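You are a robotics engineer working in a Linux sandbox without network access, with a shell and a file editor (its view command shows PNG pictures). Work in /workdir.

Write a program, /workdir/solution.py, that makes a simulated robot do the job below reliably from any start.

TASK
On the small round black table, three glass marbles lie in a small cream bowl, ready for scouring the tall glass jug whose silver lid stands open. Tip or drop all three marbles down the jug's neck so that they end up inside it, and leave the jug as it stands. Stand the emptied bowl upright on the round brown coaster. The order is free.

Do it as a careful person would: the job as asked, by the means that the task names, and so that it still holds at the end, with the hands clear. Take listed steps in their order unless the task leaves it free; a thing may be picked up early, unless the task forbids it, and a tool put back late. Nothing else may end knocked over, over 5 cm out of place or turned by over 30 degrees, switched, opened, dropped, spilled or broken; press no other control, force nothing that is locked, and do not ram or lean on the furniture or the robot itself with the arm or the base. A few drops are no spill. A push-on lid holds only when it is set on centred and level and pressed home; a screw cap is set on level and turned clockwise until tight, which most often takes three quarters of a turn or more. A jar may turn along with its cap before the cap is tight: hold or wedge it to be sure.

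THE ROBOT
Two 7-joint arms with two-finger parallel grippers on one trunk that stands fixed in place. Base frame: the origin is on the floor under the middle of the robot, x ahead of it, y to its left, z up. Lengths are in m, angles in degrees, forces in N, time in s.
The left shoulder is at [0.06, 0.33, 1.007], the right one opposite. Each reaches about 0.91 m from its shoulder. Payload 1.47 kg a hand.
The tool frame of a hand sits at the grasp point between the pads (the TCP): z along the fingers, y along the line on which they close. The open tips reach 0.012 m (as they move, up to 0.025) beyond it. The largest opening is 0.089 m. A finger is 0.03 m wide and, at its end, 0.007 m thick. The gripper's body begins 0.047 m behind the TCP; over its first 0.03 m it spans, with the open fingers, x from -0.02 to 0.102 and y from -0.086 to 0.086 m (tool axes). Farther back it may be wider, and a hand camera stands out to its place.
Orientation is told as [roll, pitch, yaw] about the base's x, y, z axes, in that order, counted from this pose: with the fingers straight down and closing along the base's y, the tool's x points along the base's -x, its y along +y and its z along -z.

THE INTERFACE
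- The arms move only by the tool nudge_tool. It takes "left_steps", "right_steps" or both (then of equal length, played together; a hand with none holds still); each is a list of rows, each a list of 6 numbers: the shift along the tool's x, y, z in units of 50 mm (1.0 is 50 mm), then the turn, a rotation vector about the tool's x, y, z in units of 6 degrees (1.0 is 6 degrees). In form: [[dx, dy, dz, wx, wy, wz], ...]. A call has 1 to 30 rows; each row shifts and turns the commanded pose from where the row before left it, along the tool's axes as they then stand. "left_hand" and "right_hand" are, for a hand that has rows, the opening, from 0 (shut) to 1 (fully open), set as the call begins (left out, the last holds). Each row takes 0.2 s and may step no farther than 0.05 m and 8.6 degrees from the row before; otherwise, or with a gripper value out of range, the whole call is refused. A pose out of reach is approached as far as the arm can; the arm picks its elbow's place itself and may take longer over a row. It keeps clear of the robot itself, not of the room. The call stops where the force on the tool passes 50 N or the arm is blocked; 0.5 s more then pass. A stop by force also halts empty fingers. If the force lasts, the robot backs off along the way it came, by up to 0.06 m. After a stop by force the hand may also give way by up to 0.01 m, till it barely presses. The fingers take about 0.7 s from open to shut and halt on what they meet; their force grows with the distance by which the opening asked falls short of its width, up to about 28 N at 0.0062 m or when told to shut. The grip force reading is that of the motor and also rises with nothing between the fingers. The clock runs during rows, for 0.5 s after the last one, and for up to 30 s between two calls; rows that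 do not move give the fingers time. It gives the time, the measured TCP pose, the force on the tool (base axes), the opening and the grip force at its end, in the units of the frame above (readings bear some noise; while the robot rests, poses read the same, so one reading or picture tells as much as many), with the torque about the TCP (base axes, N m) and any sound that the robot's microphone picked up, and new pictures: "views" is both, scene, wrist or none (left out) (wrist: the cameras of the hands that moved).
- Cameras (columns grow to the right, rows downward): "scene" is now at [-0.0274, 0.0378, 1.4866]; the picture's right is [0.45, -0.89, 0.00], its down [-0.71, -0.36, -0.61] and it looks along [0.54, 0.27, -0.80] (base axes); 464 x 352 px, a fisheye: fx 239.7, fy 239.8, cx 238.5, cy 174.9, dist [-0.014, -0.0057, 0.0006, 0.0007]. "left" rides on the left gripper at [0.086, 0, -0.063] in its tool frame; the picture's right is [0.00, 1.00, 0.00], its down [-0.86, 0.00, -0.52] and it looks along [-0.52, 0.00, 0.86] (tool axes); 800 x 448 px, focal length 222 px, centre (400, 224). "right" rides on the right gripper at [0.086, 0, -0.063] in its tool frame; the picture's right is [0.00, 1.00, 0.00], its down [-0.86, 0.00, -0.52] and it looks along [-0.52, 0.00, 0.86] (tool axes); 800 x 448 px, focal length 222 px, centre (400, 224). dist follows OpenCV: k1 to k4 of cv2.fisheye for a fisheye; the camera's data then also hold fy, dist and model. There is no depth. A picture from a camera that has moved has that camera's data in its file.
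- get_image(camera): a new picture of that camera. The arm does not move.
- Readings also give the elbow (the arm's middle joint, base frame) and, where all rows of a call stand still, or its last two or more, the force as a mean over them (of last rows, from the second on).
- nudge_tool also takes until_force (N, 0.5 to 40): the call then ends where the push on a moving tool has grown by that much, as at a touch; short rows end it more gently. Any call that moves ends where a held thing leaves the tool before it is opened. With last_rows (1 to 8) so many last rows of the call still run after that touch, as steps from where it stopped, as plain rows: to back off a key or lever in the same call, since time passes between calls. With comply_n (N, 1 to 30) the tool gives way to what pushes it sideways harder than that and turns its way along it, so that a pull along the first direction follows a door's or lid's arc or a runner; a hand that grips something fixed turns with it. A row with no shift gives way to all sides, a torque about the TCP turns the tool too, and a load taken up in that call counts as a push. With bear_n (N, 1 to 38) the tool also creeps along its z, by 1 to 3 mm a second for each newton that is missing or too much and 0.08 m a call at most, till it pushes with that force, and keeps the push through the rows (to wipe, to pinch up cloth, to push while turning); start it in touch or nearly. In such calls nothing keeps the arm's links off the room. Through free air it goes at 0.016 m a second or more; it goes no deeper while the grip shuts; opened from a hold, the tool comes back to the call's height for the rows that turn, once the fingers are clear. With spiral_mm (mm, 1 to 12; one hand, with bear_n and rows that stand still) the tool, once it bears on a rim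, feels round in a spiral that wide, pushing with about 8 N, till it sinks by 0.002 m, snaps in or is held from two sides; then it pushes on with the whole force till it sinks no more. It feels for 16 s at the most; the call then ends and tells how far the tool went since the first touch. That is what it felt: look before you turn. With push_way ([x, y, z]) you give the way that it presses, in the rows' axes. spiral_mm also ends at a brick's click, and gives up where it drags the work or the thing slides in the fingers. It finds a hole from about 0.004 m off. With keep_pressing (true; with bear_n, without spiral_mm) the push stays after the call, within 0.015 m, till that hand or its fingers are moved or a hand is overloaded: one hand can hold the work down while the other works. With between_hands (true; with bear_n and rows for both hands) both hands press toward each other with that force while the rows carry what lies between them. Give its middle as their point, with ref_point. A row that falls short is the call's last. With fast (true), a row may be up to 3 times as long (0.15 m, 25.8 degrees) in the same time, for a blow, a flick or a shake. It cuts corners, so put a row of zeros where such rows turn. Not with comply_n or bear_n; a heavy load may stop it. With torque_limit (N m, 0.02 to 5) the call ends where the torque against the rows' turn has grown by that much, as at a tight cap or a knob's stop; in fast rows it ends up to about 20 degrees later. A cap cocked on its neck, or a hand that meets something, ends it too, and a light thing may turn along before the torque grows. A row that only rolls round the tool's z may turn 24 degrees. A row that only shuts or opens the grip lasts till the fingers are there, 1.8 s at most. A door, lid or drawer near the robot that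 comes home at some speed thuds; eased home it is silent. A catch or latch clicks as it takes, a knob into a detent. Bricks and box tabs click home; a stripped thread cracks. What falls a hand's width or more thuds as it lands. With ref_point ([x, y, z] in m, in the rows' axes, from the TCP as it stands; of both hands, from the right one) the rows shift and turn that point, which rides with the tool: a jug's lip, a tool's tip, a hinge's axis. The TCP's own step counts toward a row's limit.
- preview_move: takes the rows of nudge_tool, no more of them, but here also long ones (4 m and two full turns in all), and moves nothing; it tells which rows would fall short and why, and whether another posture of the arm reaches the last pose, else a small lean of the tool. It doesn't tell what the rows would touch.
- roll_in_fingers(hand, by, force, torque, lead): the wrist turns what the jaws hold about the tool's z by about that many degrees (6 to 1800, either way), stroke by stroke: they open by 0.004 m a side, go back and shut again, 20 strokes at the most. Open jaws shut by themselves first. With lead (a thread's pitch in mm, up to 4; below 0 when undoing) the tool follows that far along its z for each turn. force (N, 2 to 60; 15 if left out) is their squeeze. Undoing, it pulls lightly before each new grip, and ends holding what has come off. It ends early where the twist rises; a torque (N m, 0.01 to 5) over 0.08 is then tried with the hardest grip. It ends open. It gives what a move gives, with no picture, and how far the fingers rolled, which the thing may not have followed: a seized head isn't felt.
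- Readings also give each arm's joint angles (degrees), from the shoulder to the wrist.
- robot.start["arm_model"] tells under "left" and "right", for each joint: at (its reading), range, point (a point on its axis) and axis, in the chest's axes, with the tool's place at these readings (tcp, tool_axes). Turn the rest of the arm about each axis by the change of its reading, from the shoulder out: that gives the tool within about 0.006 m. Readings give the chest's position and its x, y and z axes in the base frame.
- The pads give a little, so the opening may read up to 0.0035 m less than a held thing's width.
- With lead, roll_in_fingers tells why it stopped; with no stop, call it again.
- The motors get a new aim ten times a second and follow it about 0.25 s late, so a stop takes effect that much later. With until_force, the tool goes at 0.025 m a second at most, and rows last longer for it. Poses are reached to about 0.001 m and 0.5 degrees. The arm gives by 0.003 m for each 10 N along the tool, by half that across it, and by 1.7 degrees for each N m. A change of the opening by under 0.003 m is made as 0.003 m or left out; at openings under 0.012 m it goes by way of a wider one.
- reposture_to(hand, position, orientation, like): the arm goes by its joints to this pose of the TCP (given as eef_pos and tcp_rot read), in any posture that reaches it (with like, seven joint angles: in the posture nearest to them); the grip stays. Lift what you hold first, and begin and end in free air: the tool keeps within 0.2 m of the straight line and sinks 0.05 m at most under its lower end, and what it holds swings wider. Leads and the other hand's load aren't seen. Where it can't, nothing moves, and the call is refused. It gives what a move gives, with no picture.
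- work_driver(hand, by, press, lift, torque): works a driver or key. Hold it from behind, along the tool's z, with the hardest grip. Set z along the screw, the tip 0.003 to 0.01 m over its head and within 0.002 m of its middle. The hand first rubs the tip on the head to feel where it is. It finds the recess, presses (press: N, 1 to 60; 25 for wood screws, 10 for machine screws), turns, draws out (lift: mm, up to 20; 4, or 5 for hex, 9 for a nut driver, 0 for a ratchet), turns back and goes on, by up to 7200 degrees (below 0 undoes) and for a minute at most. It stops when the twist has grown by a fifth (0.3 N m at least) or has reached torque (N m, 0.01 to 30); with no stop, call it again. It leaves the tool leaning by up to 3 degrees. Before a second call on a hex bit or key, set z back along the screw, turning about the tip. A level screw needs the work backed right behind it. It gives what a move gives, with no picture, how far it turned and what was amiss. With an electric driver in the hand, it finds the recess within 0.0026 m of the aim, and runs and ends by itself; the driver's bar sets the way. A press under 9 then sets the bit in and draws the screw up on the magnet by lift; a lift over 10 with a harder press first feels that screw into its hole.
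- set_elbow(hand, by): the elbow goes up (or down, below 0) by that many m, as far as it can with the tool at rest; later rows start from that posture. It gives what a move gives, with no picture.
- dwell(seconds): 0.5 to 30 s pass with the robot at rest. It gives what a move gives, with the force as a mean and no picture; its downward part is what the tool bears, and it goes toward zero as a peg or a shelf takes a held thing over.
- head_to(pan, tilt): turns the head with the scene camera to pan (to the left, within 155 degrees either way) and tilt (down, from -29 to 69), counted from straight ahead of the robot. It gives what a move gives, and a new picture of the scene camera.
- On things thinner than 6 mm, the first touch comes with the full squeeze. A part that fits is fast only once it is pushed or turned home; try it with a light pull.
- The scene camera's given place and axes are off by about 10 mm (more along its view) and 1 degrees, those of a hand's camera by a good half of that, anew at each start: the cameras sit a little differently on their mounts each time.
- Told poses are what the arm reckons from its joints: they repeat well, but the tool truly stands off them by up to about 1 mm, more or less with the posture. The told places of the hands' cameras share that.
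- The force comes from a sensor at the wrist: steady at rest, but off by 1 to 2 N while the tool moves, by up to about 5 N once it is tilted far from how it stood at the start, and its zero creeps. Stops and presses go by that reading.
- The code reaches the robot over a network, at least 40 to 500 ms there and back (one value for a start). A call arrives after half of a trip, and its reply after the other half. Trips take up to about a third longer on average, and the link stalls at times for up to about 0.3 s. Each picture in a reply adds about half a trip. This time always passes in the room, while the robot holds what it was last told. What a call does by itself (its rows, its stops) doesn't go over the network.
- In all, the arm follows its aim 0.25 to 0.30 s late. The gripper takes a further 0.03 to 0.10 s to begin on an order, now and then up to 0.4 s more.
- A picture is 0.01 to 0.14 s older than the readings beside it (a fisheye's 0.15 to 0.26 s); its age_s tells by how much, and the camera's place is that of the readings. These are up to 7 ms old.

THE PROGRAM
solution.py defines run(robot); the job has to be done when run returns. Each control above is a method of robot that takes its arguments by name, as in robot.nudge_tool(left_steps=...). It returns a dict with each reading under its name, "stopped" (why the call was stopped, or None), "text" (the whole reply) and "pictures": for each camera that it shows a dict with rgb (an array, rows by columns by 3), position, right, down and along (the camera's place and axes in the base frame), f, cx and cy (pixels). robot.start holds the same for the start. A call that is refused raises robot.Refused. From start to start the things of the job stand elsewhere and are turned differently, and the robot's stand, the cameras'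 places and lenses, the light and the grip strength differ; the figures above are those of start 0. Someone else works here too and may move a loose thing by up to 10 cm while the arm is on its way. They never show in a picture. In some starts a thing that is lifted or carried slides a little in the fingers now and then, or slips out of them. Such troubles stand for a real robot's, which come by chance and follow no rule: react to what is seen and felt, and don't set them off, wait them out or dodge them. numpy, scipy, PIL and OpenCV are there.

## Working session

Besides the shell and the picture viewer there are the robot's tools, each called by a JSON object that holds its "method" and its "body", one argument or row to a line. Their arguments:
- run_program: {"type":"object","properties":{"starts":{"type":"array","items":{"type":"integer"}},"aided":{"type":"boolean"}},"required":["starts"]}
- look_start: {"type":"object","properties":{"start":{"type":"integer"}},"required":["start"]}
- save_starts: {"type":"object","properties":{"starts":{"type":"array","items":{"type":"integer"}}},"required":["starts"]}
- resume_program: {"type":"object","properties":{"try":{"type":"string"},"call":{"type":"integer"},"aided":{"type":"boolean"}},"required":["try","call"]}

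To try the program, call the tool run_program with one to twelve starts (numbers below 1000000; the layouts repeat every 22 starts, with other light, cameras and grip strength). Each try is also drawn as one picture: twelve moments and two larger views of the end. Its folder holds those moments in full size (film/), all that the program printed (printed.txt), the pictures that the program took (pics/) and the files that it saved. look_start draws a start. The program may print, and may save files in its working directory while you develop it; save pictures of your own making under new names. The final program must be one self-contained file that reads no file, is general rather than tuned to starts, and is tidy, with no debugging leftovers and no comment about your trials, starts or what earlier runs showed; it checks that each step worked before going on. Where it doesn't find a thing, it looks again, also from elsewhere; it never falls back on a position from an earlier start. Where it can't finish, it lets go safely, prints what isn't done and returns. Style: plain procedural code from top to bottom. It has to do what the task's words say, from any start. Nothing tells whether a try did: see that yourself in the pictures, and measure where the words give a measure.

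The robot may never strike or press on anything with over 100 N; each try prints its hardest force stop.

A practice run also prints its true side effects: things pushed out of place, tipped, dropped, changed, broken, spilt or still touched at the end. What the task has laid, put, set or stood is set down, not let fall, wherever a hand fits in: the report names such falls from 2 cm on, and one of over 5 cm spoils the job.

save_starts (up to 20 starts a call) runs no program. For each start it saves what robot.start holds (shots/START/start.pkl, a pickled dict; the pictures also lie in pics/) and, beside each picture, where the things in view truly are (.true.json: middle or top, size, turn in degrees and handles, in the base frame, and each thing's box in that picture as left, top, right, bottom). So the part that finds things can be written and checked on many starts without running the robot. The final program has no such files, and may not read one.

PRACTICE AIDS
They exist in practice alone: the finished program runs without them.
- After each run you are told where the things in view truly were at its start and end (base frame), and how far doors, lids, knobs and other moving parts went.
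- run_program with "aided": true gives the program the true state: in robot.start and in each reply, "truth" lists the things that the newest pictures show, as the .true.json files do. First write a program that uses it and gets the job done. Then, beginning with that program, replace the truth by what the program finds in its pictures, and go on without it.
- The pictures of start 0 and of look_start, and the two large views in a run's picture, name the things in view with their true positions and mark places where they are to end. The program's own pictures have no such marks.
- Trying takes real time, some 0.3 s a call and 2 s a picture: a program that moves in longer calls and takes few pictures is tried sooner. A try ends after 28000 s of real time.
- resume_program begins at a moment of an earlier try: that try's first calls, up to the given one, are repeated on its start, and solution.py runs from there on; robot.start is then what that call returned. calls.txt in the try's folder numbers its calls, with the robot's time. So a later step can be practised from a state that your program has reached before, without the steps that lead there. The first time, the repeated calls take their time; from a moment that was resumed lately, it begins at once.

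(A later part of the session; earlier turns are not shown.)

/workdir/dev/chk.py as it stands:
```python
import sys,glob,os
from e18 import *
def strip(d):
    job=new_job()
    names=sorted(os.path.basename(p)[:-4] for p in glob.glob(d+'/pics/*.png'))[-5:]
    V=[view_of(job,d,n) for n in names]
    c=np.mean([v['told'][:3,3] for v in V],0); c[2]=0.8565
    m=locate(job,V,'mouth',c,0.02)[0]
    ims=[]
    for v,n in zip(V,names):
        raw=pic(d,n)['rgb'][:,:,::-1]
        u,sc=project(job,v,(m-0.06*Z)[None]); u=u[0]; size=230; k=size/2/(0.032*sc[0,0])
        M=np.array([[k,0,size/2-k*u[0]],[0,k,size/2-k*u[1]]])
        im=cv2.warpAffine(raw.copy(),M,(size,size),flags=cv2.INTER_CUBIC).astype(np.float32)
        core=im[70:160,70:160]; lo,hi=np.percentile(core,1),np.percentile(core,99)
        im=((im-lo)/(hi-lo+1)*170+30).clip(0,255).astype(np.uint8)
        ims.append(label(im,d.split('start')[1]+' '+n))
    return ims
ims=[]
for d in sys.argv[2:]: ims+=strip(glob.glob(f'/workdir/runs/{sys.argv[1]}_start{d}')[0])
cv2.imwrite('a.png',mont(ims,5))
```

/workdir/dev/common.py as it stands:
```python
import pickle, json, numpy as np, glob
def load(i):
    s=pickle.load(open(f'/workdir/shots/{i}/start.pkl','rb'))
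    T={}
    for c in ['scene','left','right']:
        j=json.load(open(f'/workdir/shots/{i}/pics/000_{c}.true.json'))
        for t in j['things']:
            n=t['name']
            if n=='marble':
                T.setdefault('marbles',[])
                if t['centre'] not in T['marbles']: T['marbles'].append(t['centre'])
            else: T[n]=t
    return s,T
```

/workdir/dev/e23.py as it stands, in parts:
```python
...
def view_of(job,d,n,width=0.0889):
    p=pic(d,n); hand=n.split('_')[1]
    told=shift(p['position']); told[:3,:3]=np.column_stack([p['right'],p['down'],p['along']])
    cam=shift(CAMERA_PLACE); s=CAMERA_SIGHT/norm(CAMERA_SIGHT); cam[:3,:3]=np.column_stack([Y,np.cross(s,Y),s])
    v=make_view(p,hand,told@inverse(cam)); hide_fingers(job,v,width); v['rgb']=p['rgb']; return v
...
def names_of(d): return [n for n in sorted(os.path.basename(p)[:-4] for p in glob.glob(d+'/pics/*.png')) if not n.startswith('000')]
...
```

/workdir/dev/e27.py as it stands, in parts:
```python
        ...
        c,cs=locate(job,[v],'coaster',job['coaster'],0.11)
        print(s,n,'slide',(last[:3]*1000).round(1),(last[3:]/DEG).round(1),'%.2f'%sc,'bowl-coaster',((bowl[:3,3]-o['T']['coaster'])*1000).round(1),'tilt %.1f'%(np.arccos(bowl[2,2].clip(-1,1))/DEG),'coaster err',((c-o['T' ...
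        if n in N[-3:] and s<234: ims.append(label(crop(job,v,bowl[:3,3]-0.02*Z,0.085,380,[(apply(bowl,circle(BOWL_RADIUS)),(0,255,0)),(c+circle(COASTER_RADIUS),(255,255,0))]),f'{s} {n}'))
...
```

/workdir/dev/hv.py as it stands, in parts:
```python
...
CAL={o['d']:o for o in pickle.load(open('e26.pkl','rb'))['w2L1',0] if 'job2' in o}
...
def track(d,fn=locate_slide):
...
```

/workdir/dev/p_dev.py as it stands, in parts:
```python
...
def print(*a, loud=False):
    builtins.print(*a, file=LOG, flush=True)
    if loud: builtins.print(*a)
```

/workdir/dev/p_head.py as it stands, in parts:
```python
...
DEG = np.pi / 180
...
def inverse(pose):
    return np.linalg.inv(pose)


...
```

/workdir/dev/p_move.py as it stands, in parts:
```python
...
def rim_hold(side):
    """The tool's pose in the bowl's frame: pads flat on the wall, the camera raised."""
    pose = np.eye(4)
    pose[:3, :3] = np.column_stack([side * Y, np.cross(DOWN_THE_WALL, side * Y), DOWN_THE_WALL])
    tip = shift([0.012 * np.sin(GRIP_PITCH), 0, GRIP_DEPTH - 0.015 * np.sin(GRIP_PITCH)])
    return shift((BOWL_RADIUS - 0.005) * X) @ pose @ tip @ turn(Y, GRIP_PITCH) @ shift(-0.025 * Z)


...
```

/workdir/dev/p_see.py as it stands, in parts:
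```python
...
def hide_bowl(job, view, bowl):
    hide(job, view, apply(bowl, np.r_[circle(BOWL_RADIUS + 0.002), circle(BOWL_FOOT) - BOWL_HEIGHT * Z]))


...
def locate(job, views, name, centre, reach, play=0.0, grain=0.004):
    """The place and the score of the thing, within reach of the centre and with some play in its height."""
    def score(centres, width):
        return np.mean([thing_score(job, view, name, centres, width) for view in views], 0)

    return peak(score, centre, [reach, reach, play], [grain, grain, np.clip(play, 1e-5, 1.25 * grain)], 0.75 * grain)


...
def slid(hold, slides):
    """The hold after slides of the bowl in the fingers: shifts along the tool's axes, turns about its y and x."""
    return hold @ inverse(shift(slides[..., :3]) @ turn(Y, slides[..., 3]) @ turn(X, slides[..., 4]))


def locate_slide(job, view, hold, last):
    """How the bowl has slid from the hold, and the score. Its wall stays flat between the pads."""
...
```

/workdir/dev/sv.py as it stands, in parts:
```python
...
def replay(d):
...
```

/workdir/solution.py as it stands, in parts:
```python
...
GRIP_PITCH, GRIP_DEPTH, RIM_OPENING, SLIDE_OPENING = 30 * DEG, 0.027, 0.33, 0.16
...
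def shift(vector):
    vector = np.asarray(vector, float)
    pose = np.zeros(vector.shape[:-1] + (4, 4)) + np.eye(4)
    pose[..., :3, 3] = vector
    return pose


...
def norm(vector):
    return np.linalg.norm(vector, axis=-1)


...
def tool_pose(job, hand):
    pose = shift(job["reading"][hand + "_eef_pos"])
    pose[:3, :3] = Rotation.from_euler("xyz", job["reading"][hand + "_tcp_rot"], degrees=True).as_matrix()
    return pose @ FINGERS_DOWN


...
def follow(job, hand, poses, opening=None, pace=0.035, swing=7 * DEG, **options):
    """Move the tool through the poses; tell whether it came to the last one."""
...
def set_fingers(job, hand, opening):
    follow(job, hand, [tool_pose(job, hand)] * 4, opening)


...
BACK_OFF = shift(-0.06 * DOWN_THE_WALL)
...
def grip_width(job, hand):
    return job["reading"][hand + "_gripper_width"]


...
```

View /workdir/dev/a.png

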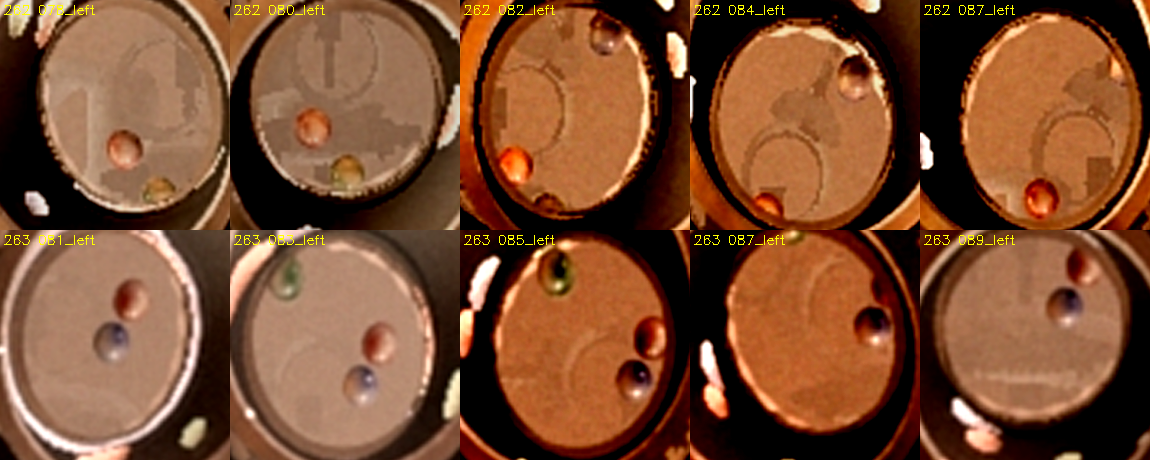

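View /workdir/runs/024_start255/film.png

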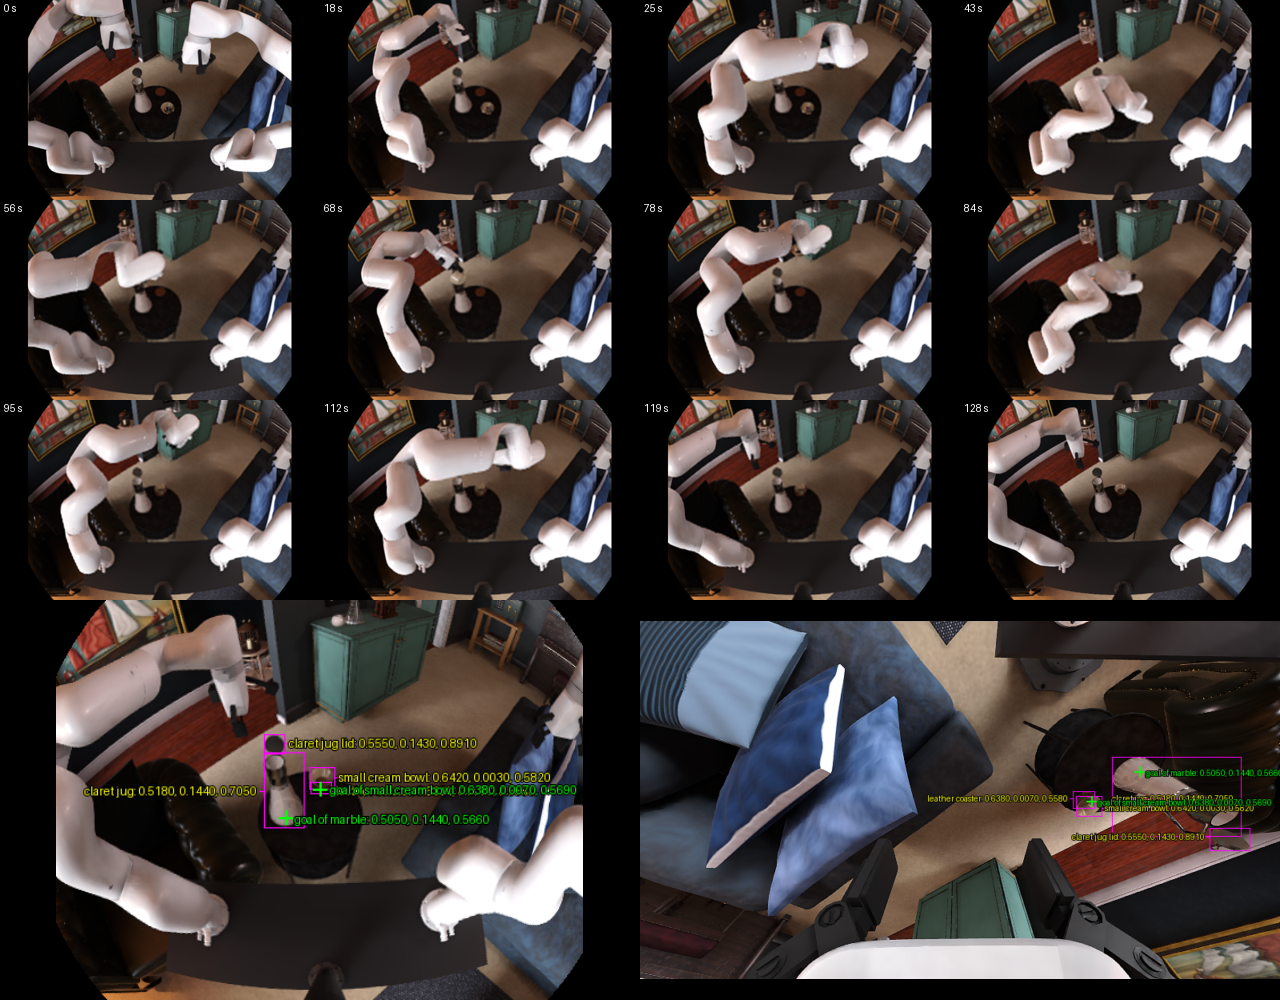

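```bash
cd /workdir/dev; sed -n 61,74p ../runs/020_start145/log.txt | cut -c1-230; for d in ../runs/020_*; do echo -n "${d:12} "; grep -h -A2 "push on" $d/log.txt | tail -3 | sed 's/.*err/err/; s/ q \[.*//' | tr '\n' '|'; echo; done | cut -c1-220; cat > e32.py <<'E'
from sv import *
for s in (255,):
    d=f'/workdir/runs/024_start{s}'; o=replay(d); job=o['job2']; N=names_of(d)[9:16]
    V=[view_of(job,d,n,0.006) for n in N]
    side=max((1,-1),key=lambda sd:locate_slide(job,V[0],rim_hold(sd),np.zeros(5))[1]); hold=rim_hold(side); last=np.zeros(5)
    for n,v in zip(N,V):
        last,sc=locate_slide(job,v,hold,last); bowl=v['tool']@inverse(slid(hold,last)); hide_bowl(job,v,bowl)
        c,cs=locate(job,[v],'coaster',job['coaster'],0.11)
        print(s,n,'slide',(last[:3]*1000).round(1),(last[3:]/DEG).round(1),'%.2f'%sc,'bowl-coaster',((bowl[:3,3]-o['T']['coaster'])*1000).round(1),'coaster err',((c-o['T']['coaster'])*1000).round(1),'%.2f'%cs)
E
python e32.py
```

```text
  spot coaster 1 0.78 [0.6374 0.0059 0.5604] [ 0.2 -1.6  0. ]
   t75.0 l at [ 0.618 -0.038  0.646] err [-0.4  0.1 -0.3] 0.4deg F [-0.1, 0.3, -1.5] w 0.0080 q [56, 64, -22, 86, -46, 22, 69] 
  hold 0.84 [-2.   0.1  3.8] [-1.8  0.5] marble 0.27 bowl [0.6366 0.0064 0.6397]
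  spot coaster 1 0.32 [0.6375 0.0055 0.5604] [ 0.1 -0.4  0. ]
   t76.3 l at [ 0.619 -0.039  0.632] err [ 0.3 -0.9  1. ] 0.1deg F [0.5, -0.2, -1.0] w 0.0080 q [56, 67, -23, 84, -47, 21, 70] 
   t80.2 l at [ 0.618 -0.038  0.604] err [-0.5 -0.2 23.4] 0.0deg F [-0.2, 0.0, 0.7] w 0.0080 q [56, 71, -23, 81, -46, 20, 71] stopped in row 16 (left hand): the force on the tool changed by as much as was asked; the commanded pose
touch -1.6
   t81.9 l at [ 0.618 -0.038  0.604] err [0.  0.1 0. ] 0.0deg F [0.0, 0.1, 0.2] w 0.0296 q [56, 71, -23, 81, -46, 20, 71] 
   t83.1 l at [ 0.611 -0.063  0.659] err [-0.3  0.2  0. ] 0.3deg F [0.2, 0.1, 0.2] w 0.0296 q [57, 64, -21, 84, -45, 25, 67] 
   t86.3 l at [ 0.61  -0.063  1.046] err [-0.8 -0.3 -0. ] 0.0deg F [-0.1, 0.1, 0.0] w 0.0296 q [56, 26, -14, 80, -34, 59, 35] 
   t87.2 r at [ 0.33  -0.55   1.147] err [-0.1  0.2 -0.3] 0.2deg F [-0.4, 0.1, -0.1] w 0.0887 q [-38, -23, 0, 110, 0, 93, 141] 
   t89.0 l at [ 0.61  -0.063  1.045] err [ 0.2  0.  -0.1] 0.0deg F [0.1, 0.1, -0.1] w 0.0887 q [56, 26, -14, 80, -34, 59, 36] 
   t93.3 l at [0.43  0.054 1.046] err [-0.3 -0.1  0.2] 0.2deg F [-0.1, 0.3, -0.1] w 0.0887 q [37, -4, -1, 108, 0, 75, -143] 
   t95.3 l at [0.545 0.096 1.046] err [0.1 0.4 0.7] 0.3deg F [0.0, 0.1, 0.0] w 0.0887 q [8, 32, 5, 65, 30, 107, -124] 
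start141 
start143 
start144 
start145 
start146 
start147 
start148 
start149 
start150 
start151 
start152 
start153 
255 032_left slide [-2.9  0.3  0.9] [ 0.1 -0.2] 0.82 bowl-coaster [-177.4  -54.1   63. ] coaster err [-1.4 -0.1  0.3] 0.82
255 036_left slide [-2.9  0.   1.1] [-0.2 -0.5] 0.83 bowl-coaster [-182.6   96.2  437.3] coaster err [-1.5 -0.4  0.4] 0.88
255 038_left slide [-3.6  1.   1.6] [0.1 0.6] 0.73 bowl-coaster [-171.   105.8  378.2] coaster err [-1.  -0.2  0.3] 0.90
255 044_left slide [-3.   0.3  1.5] [-0.   0.2] 0.81 bowl-coaster [-182.6   95.1  370.3] coaster err [-1.7 -0.6  0.3] 0.89
255 047_left slide [-3.  -0.2  1.6] [-0.1 -0.1] 0.79 bowl-coaster [ -1.   -1.4 439.2] coaster err [-1.2 -1.2  0.4] 0.88
255 050_left slide [-3.   0.1  1.5] [0. 0.] 0.64 bowl-coaster [ -1.9  -2.3 199.7] coaster err [-1.  -0.7  0.4] 0.72
255 053_left slide [-4.3  0.3  5.5] [3.  0.9] 0.64 bowl-coaster [ 0.3 -0.9 77.6] coaster err [-1.6 -1.3  0.4] 0.36
```

```bash
cd /workdir/dev; cat old/final5.py > ../solution.py; cat >> ../solution.py <<'E'


def run(robot):
    job = {"robot": robot, "reading": robot.dwell(seconds=0.5)}
    hand = "left"
    def show(tag):
        r = robot.get_image(camera=hand)
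        print(tag, tool_pose(job, hand)[:3, 3].round(4), job["reading"]["left_contact_force"], grip_width(job, hand),
              [(t["centre"], t.get("tilt")) for t in r["truth"] if "bowl" in t["name"]])
    show("last look")
    follow(job, hand, [shift(-0.015 * Z) @ tool_pose(job, hand)]); show("lower")
    follow(job, hand, [shift(-0.05 * Z) @ tool_pose(job, hand)], pace=0.002, until_force=3); show("touch")
    set_fingers(job, hand, RIM_OPENING); show("open")
    hold = max((rim_hold(s) for s in (1, -1)), key=lambda h: (tool_pose(job, hand) @ inverse(h))[2, 2])
    follow(job, hand, [tool_pose(job, hand) @ inverse(hold) @ BACK_OFF @ hold]); show("back")
E
```

```text
(no output)
```

{"method": "resume_program", "body": {
  "try": "024_start255",
  "call": 42,
  "aided": true
}}

```text
start 255: the program ran to its end; ended at 95 s after 10 calls; force stops 0; side effects: none; picture: runs/025_start255/film.png
truly, at the start (base frame, m): marble middle [0.473, -0.057, 0.57], turned -49.0 degrees; claret jug middle [0.518, 0.144, 0.705], turned -1.0 degrees; marble middle [0.468, -0.031, 0.57], turned -49.0 degrees; marble middle [0.447, -0.049, 0.57], turned -49.0 degrees; small cream bowl middle [0.463, -0.046, 0.576], turned -49.0 degrees; leather coaster middle [0.638, 0.007, 0.558], turned -144.0 degrees; claret jug lid middle [0.555, 0.143, 0.891], turned to 100.0 degrees (shut 0.0, open 100.0)
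truly, at the end (base frame, m): claret jug middle [0.518, 0.144, 0.705], turned -1.0 degrees; marble middle [0.523, 0.177, 0.573], turned 67.0 degrees; small cream bowl middle [0.644, 0.003, 0.582], turned -50.0 degrees; leather coaster middle [0.638, 0.007, 0.558], turned -144.0 degrees; round drinks table middle [0.499, 0.052, 0.277], turned -49.0 degrees; claret jug lid middle [0.555, 0.143, 0.891], turned to 100.0 degrees (shut 0.0, open 100.0)
truly, parts that move: claret jug lid turns from 0 (shut) to 100 (open) degrees: 100 at the start, 100 to 100 on the way, 100 at the end
last look [ 0.6186 -0.0377  0.645 ] [-0.1, -1.0, -2.1] 0.0072 [([0.64, 0.005, 0.621], 5)]
lower [ 0.6182 -0.0375  0.6301] [-0.1, -1.0, -2.3] 0.0072 [([0.643, 0.005, 0.605], 8)]
touch [ 0.6184 -0.0373  0.6109] [-0.2, -1.4, -0.9] 0.0072 [([0.643, 0.005, 0.586], 8)]
open [ 0.6184 -0.0373  0.6109] [-0.1, -1.1, -0.9] 0.0295 [([0.644, 0.003, 0.582], 0)]
back [ 0.6106 -0.062   0.6646] [-0.1, -1.0, -0.9] 0.0295 [([0.644, 0.003, 0.582], 0)]
```

```bash
cd /workdir/dev; cp ../solution.py probe.py; cp old/final5.py ../solution.py
```

```text
(no output)
```

```bash
cd /workdir/dev; cmp old/final5.py ../solution.py && echo restored
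```

```text
restored
```

{"method": "run_program", "body": {
  "starts": [264,265,266,267,268,269,270,271,272,273,274]
}}

```text
start 264: the program ran to its end; ended at 130 s after 72 calls; force stops 0; side effects: none; picture: runs/026_start264/film.png
truly, at the start (base frame, m): marble middle [0.438, -0.032, 0.57], turned -43.0 degrees; claret jug middle [0.386, 0.177, 0.705], turned 135.0 degrees; marble middle [0.431, -0.006, 0.57], turned -43.0 degrees; marble middle [0.412, -0.026, 0.57], turned -43.0 degrees; small cream bowl middle [0.427, -0.021, 0.576], turned -43.0 degrees; leather coaster middle [0.578, 0.071, 0.558], turned 52.0 degrees; claret jug lid middle [0.36, 0.203, 0.891], turned to 100.0 degrees (shut 0.0, open 100.0)
truly, at the end (base frame, m): claret jug middle [0.386, 0.177, 0.705], turned 135.0 degrees; marble middle [0.398, 0.136, 0.573], turned 76.0 degrees; marble middle [0.388, 0.208, 0.573], turned 56.0 degrees; small cream bowl middle [0.578, 0.07, 0.582], turned -56.0 degrees; leather coaster middle [0.578, 0.071, 0.558], turned 52.0 degrees; claret jug lid middle [0.36, 0.203, 0.891], turned to 100.0 degrees (shut 0.0, open 100.0)
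truly, parts that move: claret jug lid turns from 0 (shut) to 100 (open) degrees: 100 at the start, 100 to 100 on the way, 100 at the end
Done: the marbles are in the jug and the bowl stands on the coaster.

start 265: the program ran to its end; ended at 118 s after 72 calls; force stops 0; side effects: none; picture: runs/026_start265/film.png
truly, at the start (base frame, m): marble middle [0.398, -0.054, 0.57], turned -48.0 degrees; claret jug middle [0.338, 0.135, 0.705], turned -147.0 degrees; marble middle [0.393, -0.028, 0.57], turned -48.0 degrees; marble middle [0.372, -0.046, 0.57], turned -48.0 degrees; small cream bowl middle [0.388, -0.043, 0.576], turned -48.0 degrees; leather coaster middle [0.525, 0.054, 0.558], turned -45.0 degrees; claret jug lid middle [0.307, 0.114, 0.891], turned to 100.0 degrees (shut 0.0, open 100.0)
truly, at the end (base frame, m): marble middle [0.33, 0.171, 0.573], turned -152.0 degrees; claret jug middle [0.339, 0.135, 0.705], turned -147.0 degrees; marble middle [0.385, 0.147, 0.573], turned -159.0 degrees; marble middle [0.311, 0.127, 0.573], turned -123.0 degrees; small cream bowl middle [0.524, 0.053, 0.582], turned -14.0 degrees; leather coaster middle [0.525, 0.054, 0.558], turned -45.0 degrees; claret jug lid middle [0.307, 0.114, 0.891], turned to 100.0 degrees (shut 0.0, open 100.0)
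truly, parts that move: claret jug lid turns from 0 (shut) to 100 (open) degrees: 100 at the start, 100 to 100 on the way, 100 at the end
Done: the marbles are in the jug and the bowl stands on the coaster.

start 266: the program ran to its end; ended at 127 s after 72 calls; force stops 0; side effects: none; picture: runs/026_start266/film.png
truly, at the start (base frame, m): marble middle [0.48, -0.085, 0.57], turned -85.0 degrees; claret jug middle [0.608, 0.103, 0.705], turned 91.0 degrees; marble middle [0.492, -0.061, 0.57], turned -85.0 degrees; marble middle [0.464, -0.063, 0.57], turned -85.0 degrees; small cream bowl middle [0.479, -0.07, 0.576], turned -85.0 degrees; leather coaster middle [0.66, -0.072, 0.558], turned -118.0 degrees; claret jug lid middle [0.607, 0.14, 0.891], turned to 100.0 degrees (shut 0.0, open 100.0)
truly, at the end (base frame, m): marble middle [0.626, 0.13, 0.573], turned -68.0 degrees; claret jug middle [0.608, 0.103, 0.705], turned 91.0 degrees; marble middle [0.615, 0.091, 0.573], turned 112.0 degrees; marble middle [0.575, 0.127, 0.573], turned 90.0 degrees; small cream bowl middle [0.66, -0.071, 0.582], turned -60.0 degrees; leather coaster middle [0.66, -0.072, 0.558], turned -118.0 degrees; claret jug lid middle [0.607, 0.14, 0.891], turned to 100.0 degrees (shut 0.0, open 100.0)
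truly, parts that move: claret jug lid turns from 0 (shut) to 100 (open) degrees: 100 at the start, 100 to 100 on the way, 100 at the end
Done: the marbles are in the jug and the bowl stands on the coaster.

start 267: the program ran to its end; ended at 131 s after 72 calls; force stops 0; side effects: none; picture: runs/026_start267/film.png
truly, at the start (base frame, m): marble middle [0.447, -0.102, 0.57], turned -48.0 degrees; claret jug middle [0.471, 0.116, 0.705], turned 43.0 degrees; marble middle [0.442, -0.076, 0.57], turned -48.0 degrees; marble middle [0.421, -0.095, 0.57], turned -48.0 degrees; small cream bowl middle [0.437, -0.091, 0.576], turned -48.0 degrees; leather coaster middle [0.533, -0.03, 0.558], turned 125.0 degrees; claret jug lid middle [0.498, 0.141, 0.891], turned to 100.0 degrees (shut 0.0, open 100.0)
truly, at the end (base frame, m): marble middle [0.439, 0.076, 0.573], turned 152.0 degrees; claret jug middle [0.471, 0.116, 0.705], turned 43.0 degrees; marble middle [0.457, 0.098, 0.573], turned -1.0 degrees; marble middle [0.469, 0.134, 0.573], turned 27.0 degrees; small cream bowl middle [0.532, -0.032, 0.582], turned -48.0 degrees; leather coaster middle [0.533, -0.03, 0.558], turned 125.0 degrees; claret jug lid middle [0.498, 0.141, 0.891], turned to 100.0 degrees (shut 0.0, open 100.0)
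truly, parts that move: claret jug lid turns from 0 (shut) to 100 (open) degrees: 100 at the start, 100 to 100 on the way, 100 at the end
Done: the marbles are in the jug and the bowl stands on the coaster.

start 268: the program ran to its end; ended at 121 s after 74 calls; force stops 0; side effects: none; picture: runs/026_start268/film.png
truly, at the start (base frame, m): marble middle [0.514, 0.01, 0.57], turned -45.0 degrees; claret jug middle [0.478, 0.227, 0.705], turned 48.0 degrees; marble middle [0.507, 0.036, 0.57], turned -45.0 degrees; marble middle [0.488, 0.016, 0.57], turned -45.0 degrees; small cream bowl middle [0.503, 0.021, 0.576], turned -45.0 degrees; leather coaster middle [0.655, 0.125, 0.558], turned -19.0 degrees; claret jug lid middle [0.503, 0.255, 0.891], turned to 100.0 degrees (shut 0.0, open 100.0)
truly, at the end (base frame, m): claret jug middle [0.478, 0.227, 0.705], turned 49.0 degrees; marble middle [0.463, 0.206, 0.573], turned -59.0 degrees; marble middle [0.447, 0.241, 0.573], turned 47.0 degrees; small cream bowl middle [0.656, 0.123, 0.582], turned -41.0 degrees; leather coaster middle [0.655, 0.125, 0.558], turned -19.0 degrees; claret jug lid middle [0.503, 0.255, 0.891], turned to 100.0 degrees (shut 0.0, open 100.0)
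truly, parts that move: claret jug lid turns from 0 (shut) to 100 (open) degrees: 100 at the start, 100 to 100 on the way, 100 at the end
Done: the marbles are in the jug and the bowl stands on the coaster.

start 269: the program ran to its end; ended at 128 s after 72 calls; force stops 0; side effects: none; picture: runs/026_start269/film.png
truly, at the start (base frame, m): marble middle [0.411, -0.073, 0.57], turned -48.0 degrees; claret jug middle [0.334, 0.107, 0.705], turned 139.0 degrees; marble middle [0.406, -0.046, 0.57], turned -48.0 degrees; marble middle [0.385, -0.065, 0.57], turned -48.0 degrees; small cream bowl middle [0.401, -0.062, 0.576], turned -48.0 degrees; leather coaster middle [0.513, 0.018, 0.558], turned 71.0 degrees; claret jug lid middle [0.306, 0.131, 0.891], turned to 100.0 degrees (shut 0.0, open 100.0)
truly, at the end (base frame, m): claret jug middle [0.334, 0.107, 0.705], turned 139.0 degrees; marble middle [0.336, 0.114, 0.573], turned -150.0 degrees; marble middle [0.307, 0.099, 0.573], turned -24.0 degrees; small cream bowl middle [0.514, 0.019, 0.582], turned -40.0 degrees; leather coaster middle [0.513, 0.018, 0.558], turned 71.0 degrees; claret jug lid middle [0.306, 0.131, 0.891], turned to 100.0 degrees (shut 0.0, open 100.0)
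truly, parts that move: claret jug lid turns from 0 (shut) to 100 (open) degrees: 100 at the start, 100 to 100 on the way, 100 at the end
Done: the marbles are in the jug and the bowl stands on the coaster.

start 270: the program ran to its end; ended at 151 s after 84 calls; force stops 0; side effects: none; picture: runs/026_start270/film.png
truly, at the start (base frame, m): marble middle [0.489, -0.097, 0.57], turned -39.0 degrees; claret jug middle [0.419, 0.099, 0.705], turned 64.0 degrees; marble middle [0.48, -0.072, 0.57], turned -39.0 degrees; marble middle [0.463, -0.094, 0.57], turned -39.0 degrees; small cream bowl middle [0.478, -0.088, 0.576], turned -39.0 degrees; leather coaster middle [0.611, 0.017, 0.558], turned -12.0 degrees; claret jug lid middle [0.436, 0.132, 0.891], turned to 100.0 degrees (shut 0.0, open 100.0)
truly, at the end (base frame, m): marble middle [0.429, 0.1, 0.573], turned 124.0 degrees; claret jug middle [0.419, 0.099, 0.705], turned 64.0 degrees; marble middle [0.422, 0.041, 0.573], turned 102.0 degrees; marble middle [0.437, 0.131, 0.573], turned 169.0 degrees; small cream bowl middle [0.611, 0.016, 0.582], turned -33.0 degrees; leather coaster middle [0.611, 0.017, 0.558], turned -12.0 degrees; claret jug lid middle [0.436, 0.132, 0.891], turned to 100.0 degrees (shut 0.0, open 100.0)
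truly, parts that move: claret jug lid turns from 0 (shut) to 100 (open) degrees: 100 at the start, 100 to 100 on the way, 100 at the end
Done: the marbles are in the jug and the bowl stands on the coaster.

start 271: the program ran to its end; ended at 115 s after 72 calls; force stops 0; side effects: none; picture: runs/026_start271/film.png
truly, at the start (base frame, m): marble middle [0.476, 0.109, 0.57], turned 141.0 degrees; claret jug middle [0.485, -0.087, 0.705], turned -127.0 degrees; marble middle [0.485, 0.083, 0.57], turned 141.0 degrees; marble middle [0.503, 0.105, 0.57], turned 141.0 degrees; small cream bowl middle [0.488, 0.099, 0.576], turned 141.0 degrees; leather coaster middle [0.345, -0.029, 0.558], turned -161.0 degrees; claret jug lid middle [0.462, -0.117, 0.891], turned to 100.0 degrees (shut 0.0, open 100.0)
truly, at the end (base frame, m): marble middle [0.536, -0.076, 0.573], turned 91.0 degrees; claret jug middle [0.484, -0.087, 0.705], turned -127.0 degrees; marble middle [0.455, -0.096, 0.573], turned -145.0 degrees; marble middle [0.498, -0.074, 0.573], turned -12.0 degrees; small cream bowl middle [0.346, -0.028, 0.582], turned -158.0 degrees; leather coaster middle [0.345, -0.029, 0.558], turned -161.0 degrees; claret jug lid middle [0.462, -0.117, 0.891], turned to 100.0 degrees (shut 0.0, open 100.0)
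truly, parts that move: claret jug lid turns from 0 (shut) to 100 (open) degrees: 100 at the start, 100 to 100 on the way, 100 at the end
Done: the marbles are in the jug and the bowl stands on the coaster.

start 272: the program ran to its end; ended at 146 s after 84 calls; force stops 0; side effects: none; picture: runs/026_start272/film.png
truly, at the start (base frame, m): marble middle [0.481, -0.111, 0.57], turned -45.0 degrees; claret jug middle [0.466, 0.088, 0.705], turned 46.0 degrees; marble middle [0.475, -0.085, 0.57], turned -45.0 degrees; marble middle [0.455, -0.105, 0.57], turned -45.0 degrees; small cream bowl middle [0.471, -0.101, 0.576], turned -45.0 degrees; leather coaster middle [0.632, -0.042, 0.558], turned -153.0 degrees; claret jug lid middle [0.492, 0.114, 0.891], turned to 100.0 degrees (shut 0.0, open 100.0)
truly, at the end (base frame, m): claret jug middle [0.466, 0.088, 0.705], turned 46.0 degrees; marble middle [0.451, 0.096, 0.573], turned -164.0 degrees; small cream bowl middle [0.633, -0.042, 0.582], turned -49.0 degrees; leather coaster middle [0.632, -0.042, 0.558], turned -153.0 degrees; claret jug lid middle [0.492, 0.114, 0.891], turned to 100.0 degrees (shut 0.0, open 100.0)
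truly, parts that move: claret jug lid turns from 0 (shut) to 100 (open) degrees: 100 at the start, 100 to 100 on the way, 100 at the end
Done: the marbles are in the jug and the bowl stands on the coaster.

start 273: the program ran to its end; ended at 125 s after 72 calls; force stops 0; side effects: none; picture: runs/026_start273/film.png
truly, at the start (base frame, m): marble middle [0.548, -0.19, 0.57], turned -49.0 degrees; claret jug middle [0.532, -0.003, 0.705], turned -49.0 degrees; marble middle [0.544, -0.163, 0.57], turned -49.0 degrees; marble middle [0.522, -0.182, 0.57], turned -49.0 degrees; small cream bowl middle [0.538, -0.179, 0.576], turned -49.0 degrees; leather coaster middle [0.723, -0.118, 0.558], turned 126.0 degrees; claret jug lid middle [0.556, -0.031, 0.891], turned to 100.0 degrees (shut 0.0, open 100.0)
truly, at the end (base frame, m): marble middle [0.552, 0.034, 0.573], turned -114.0 degrees; claret jug middle [0.532, -0.003, 0.705], turned -49.0 degrees; marble middle [0.503, 0.03, 0.573], turned 23.0 degrees; marble middle [0.538, 0.01, 0.573], turned -16.0 degrees; small cream bowl middle [0.723, -0.121, 0.582], turned -40.0 degrees; leather coaster middle [0.722, -0.118, 0.558], turned 126.0 degrees; claret jug lid middle [0.556, -0.031, 0.891], turned to 100.0 degrees (shut 0.0, open 100.0)
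truly, parts that move: claret jug lid turns from 0 (shut) to 100 (open) degrees: 100 at the start, 100 to 100 on the way, 100 at the end
Done: the marbles are in the jug and the bowl stands on the coaster.

start 274: the program ran to its end; ended at 162 s after 72 calls; force stops 0; side effects: none; picture: runs/026_start274/film.png
truly, at the start (base frame, m): marble middle [0.485, -0.127, 0.57], turned -46.0 degrees; claret jug middle [0.439, 0.079, 0.705], turned -25.0 degrees; marble middle [0.479, -0.101, 0.57], turned -46.0 degrees; marble middle [0.459, -0.12, 0.57], turned -46.0 degrees; small cream bowl middle [0.474, -0.116, 0.576], turned -46.0 degrees; leather coaster middle [0.58, -0.01, 0.558], turned -133.0 degrees; claret jug lid middle [0.473, 0.064, 0.891], turned to 100.0 degrees (shut 0.0, open 100.0)
truly, at the end (base frame, m): marble middle [0.473, 0.096, 0.573], turned 61.0 degrees; claret jug middle [0.439, 0.079, 0.705], turned -25.0 degrees; marble middle [0.438, 0.104, 0.573], turned 75.0 degrees; marble middle [0.401, 0.126, 0.573], turned 7.0 degrees; small cream bowl middle [0.58, -0.013, 0.582], turned -91.0 degrees; leather coaster middle [0.58, -0.01, 0.558], turned -133.0 degrees; claret jug lid middle [0.473, 0.064, 0.891], turned to 100.0 degrees (shut 0.0, open 100.0)
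truly, parts that move: claret jug lid turns from 0 (shut) to 100 (open) degrees: 100 at the start, 100 to 100 on the way, 100 at the end
Done: the marbles are in the jug and the bowl stands on the coaster.
```

```bash
cd /workdir/dev; python chk.py 026 264 268 269 272; cmp old/final5.py ../solution.py && echo final; cd ..; grep -nE 'open\(|pickle|truth|DEV|import |start [0-9]' solution.py; awk 'length>120' solution.py | wc -l; grep -c Setback runs/02[46]_*/printed.txt | cut -d: -f2 | sort | uniq -c; cd dev; cat > e33.py <<'E'
from sv import *
import hv
def one(d):
    o=replay(d)
    if 'job2' not in o: return d,None
    hv.CAL[d]=o; t=hv.track(d)[1]
    return d,(round(float(norm(t[:,:3]-t[0,:3]).max()*1000),1),round(float(abs(t[:,3]).max()/DEG),1))
from multiprocessing import Pool
cv2.setNumThreads(0)
with Pool(2) as p: print([(d[-3:],x) for d,x in p.map(one,sorted(glob.glob('/workdir/runs/02[46]_*')))])
E
OMP_NUM_THREADS=1 OPENBLAS_NUM_THREADS=1 python e33.py
```

```text
final
11:import cv2
12:import numpy as np
13:from scipy.ndimage import maximum_filter
14:from scipy.optimize import least_squares
15:from scipy.spatial.transform import Rotation
0
     22 0
[('253', (1.0, 0.3)), ('254', (6.5, 17.4)), ('255', (4.8, 3.0)), ('256', (3.5, 2.0)), ('257', (0.8, 0.6)), ('258', (8.8, 16.4)), ('259', (3.1, 4.4)), ('260', (7.2, 6.0)), ('261', (6.2, 12.8)), ('262', (1.3, 0.4)), ('263', (2.9, 3.3)), ('264', (3.0, 4.2)), ('265', (0.6, 0.5)), ('266', (0.9, 0.4)), ('267', (1.1, 0.4)), ('268', (5.4, 8.6)), ('269', (4.1, 9.4)), ('270', None), ('271', (5.4, 12.2)), ('272', None), ('273', (3.1, 3.3)), ('274', (1.4, 0.7))]
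```

View /workdir/dev/a.png

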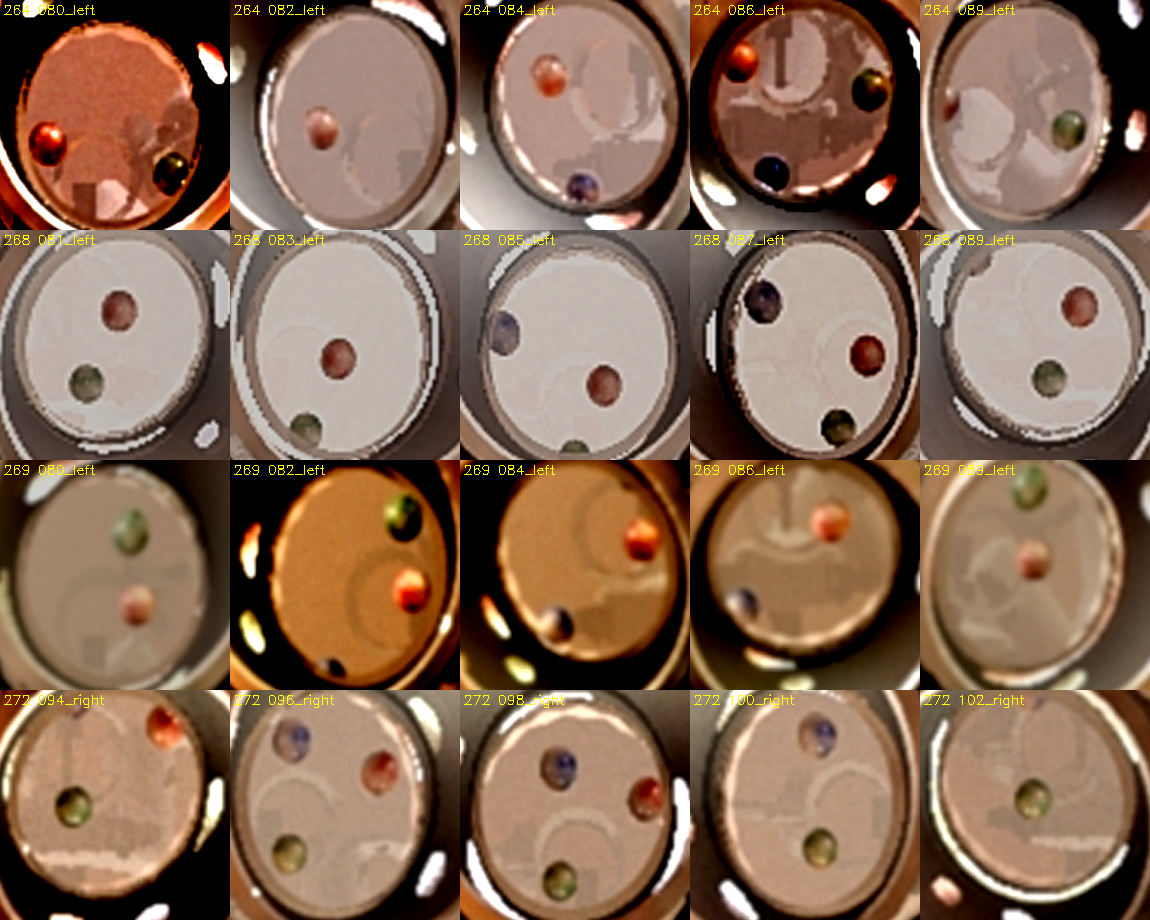

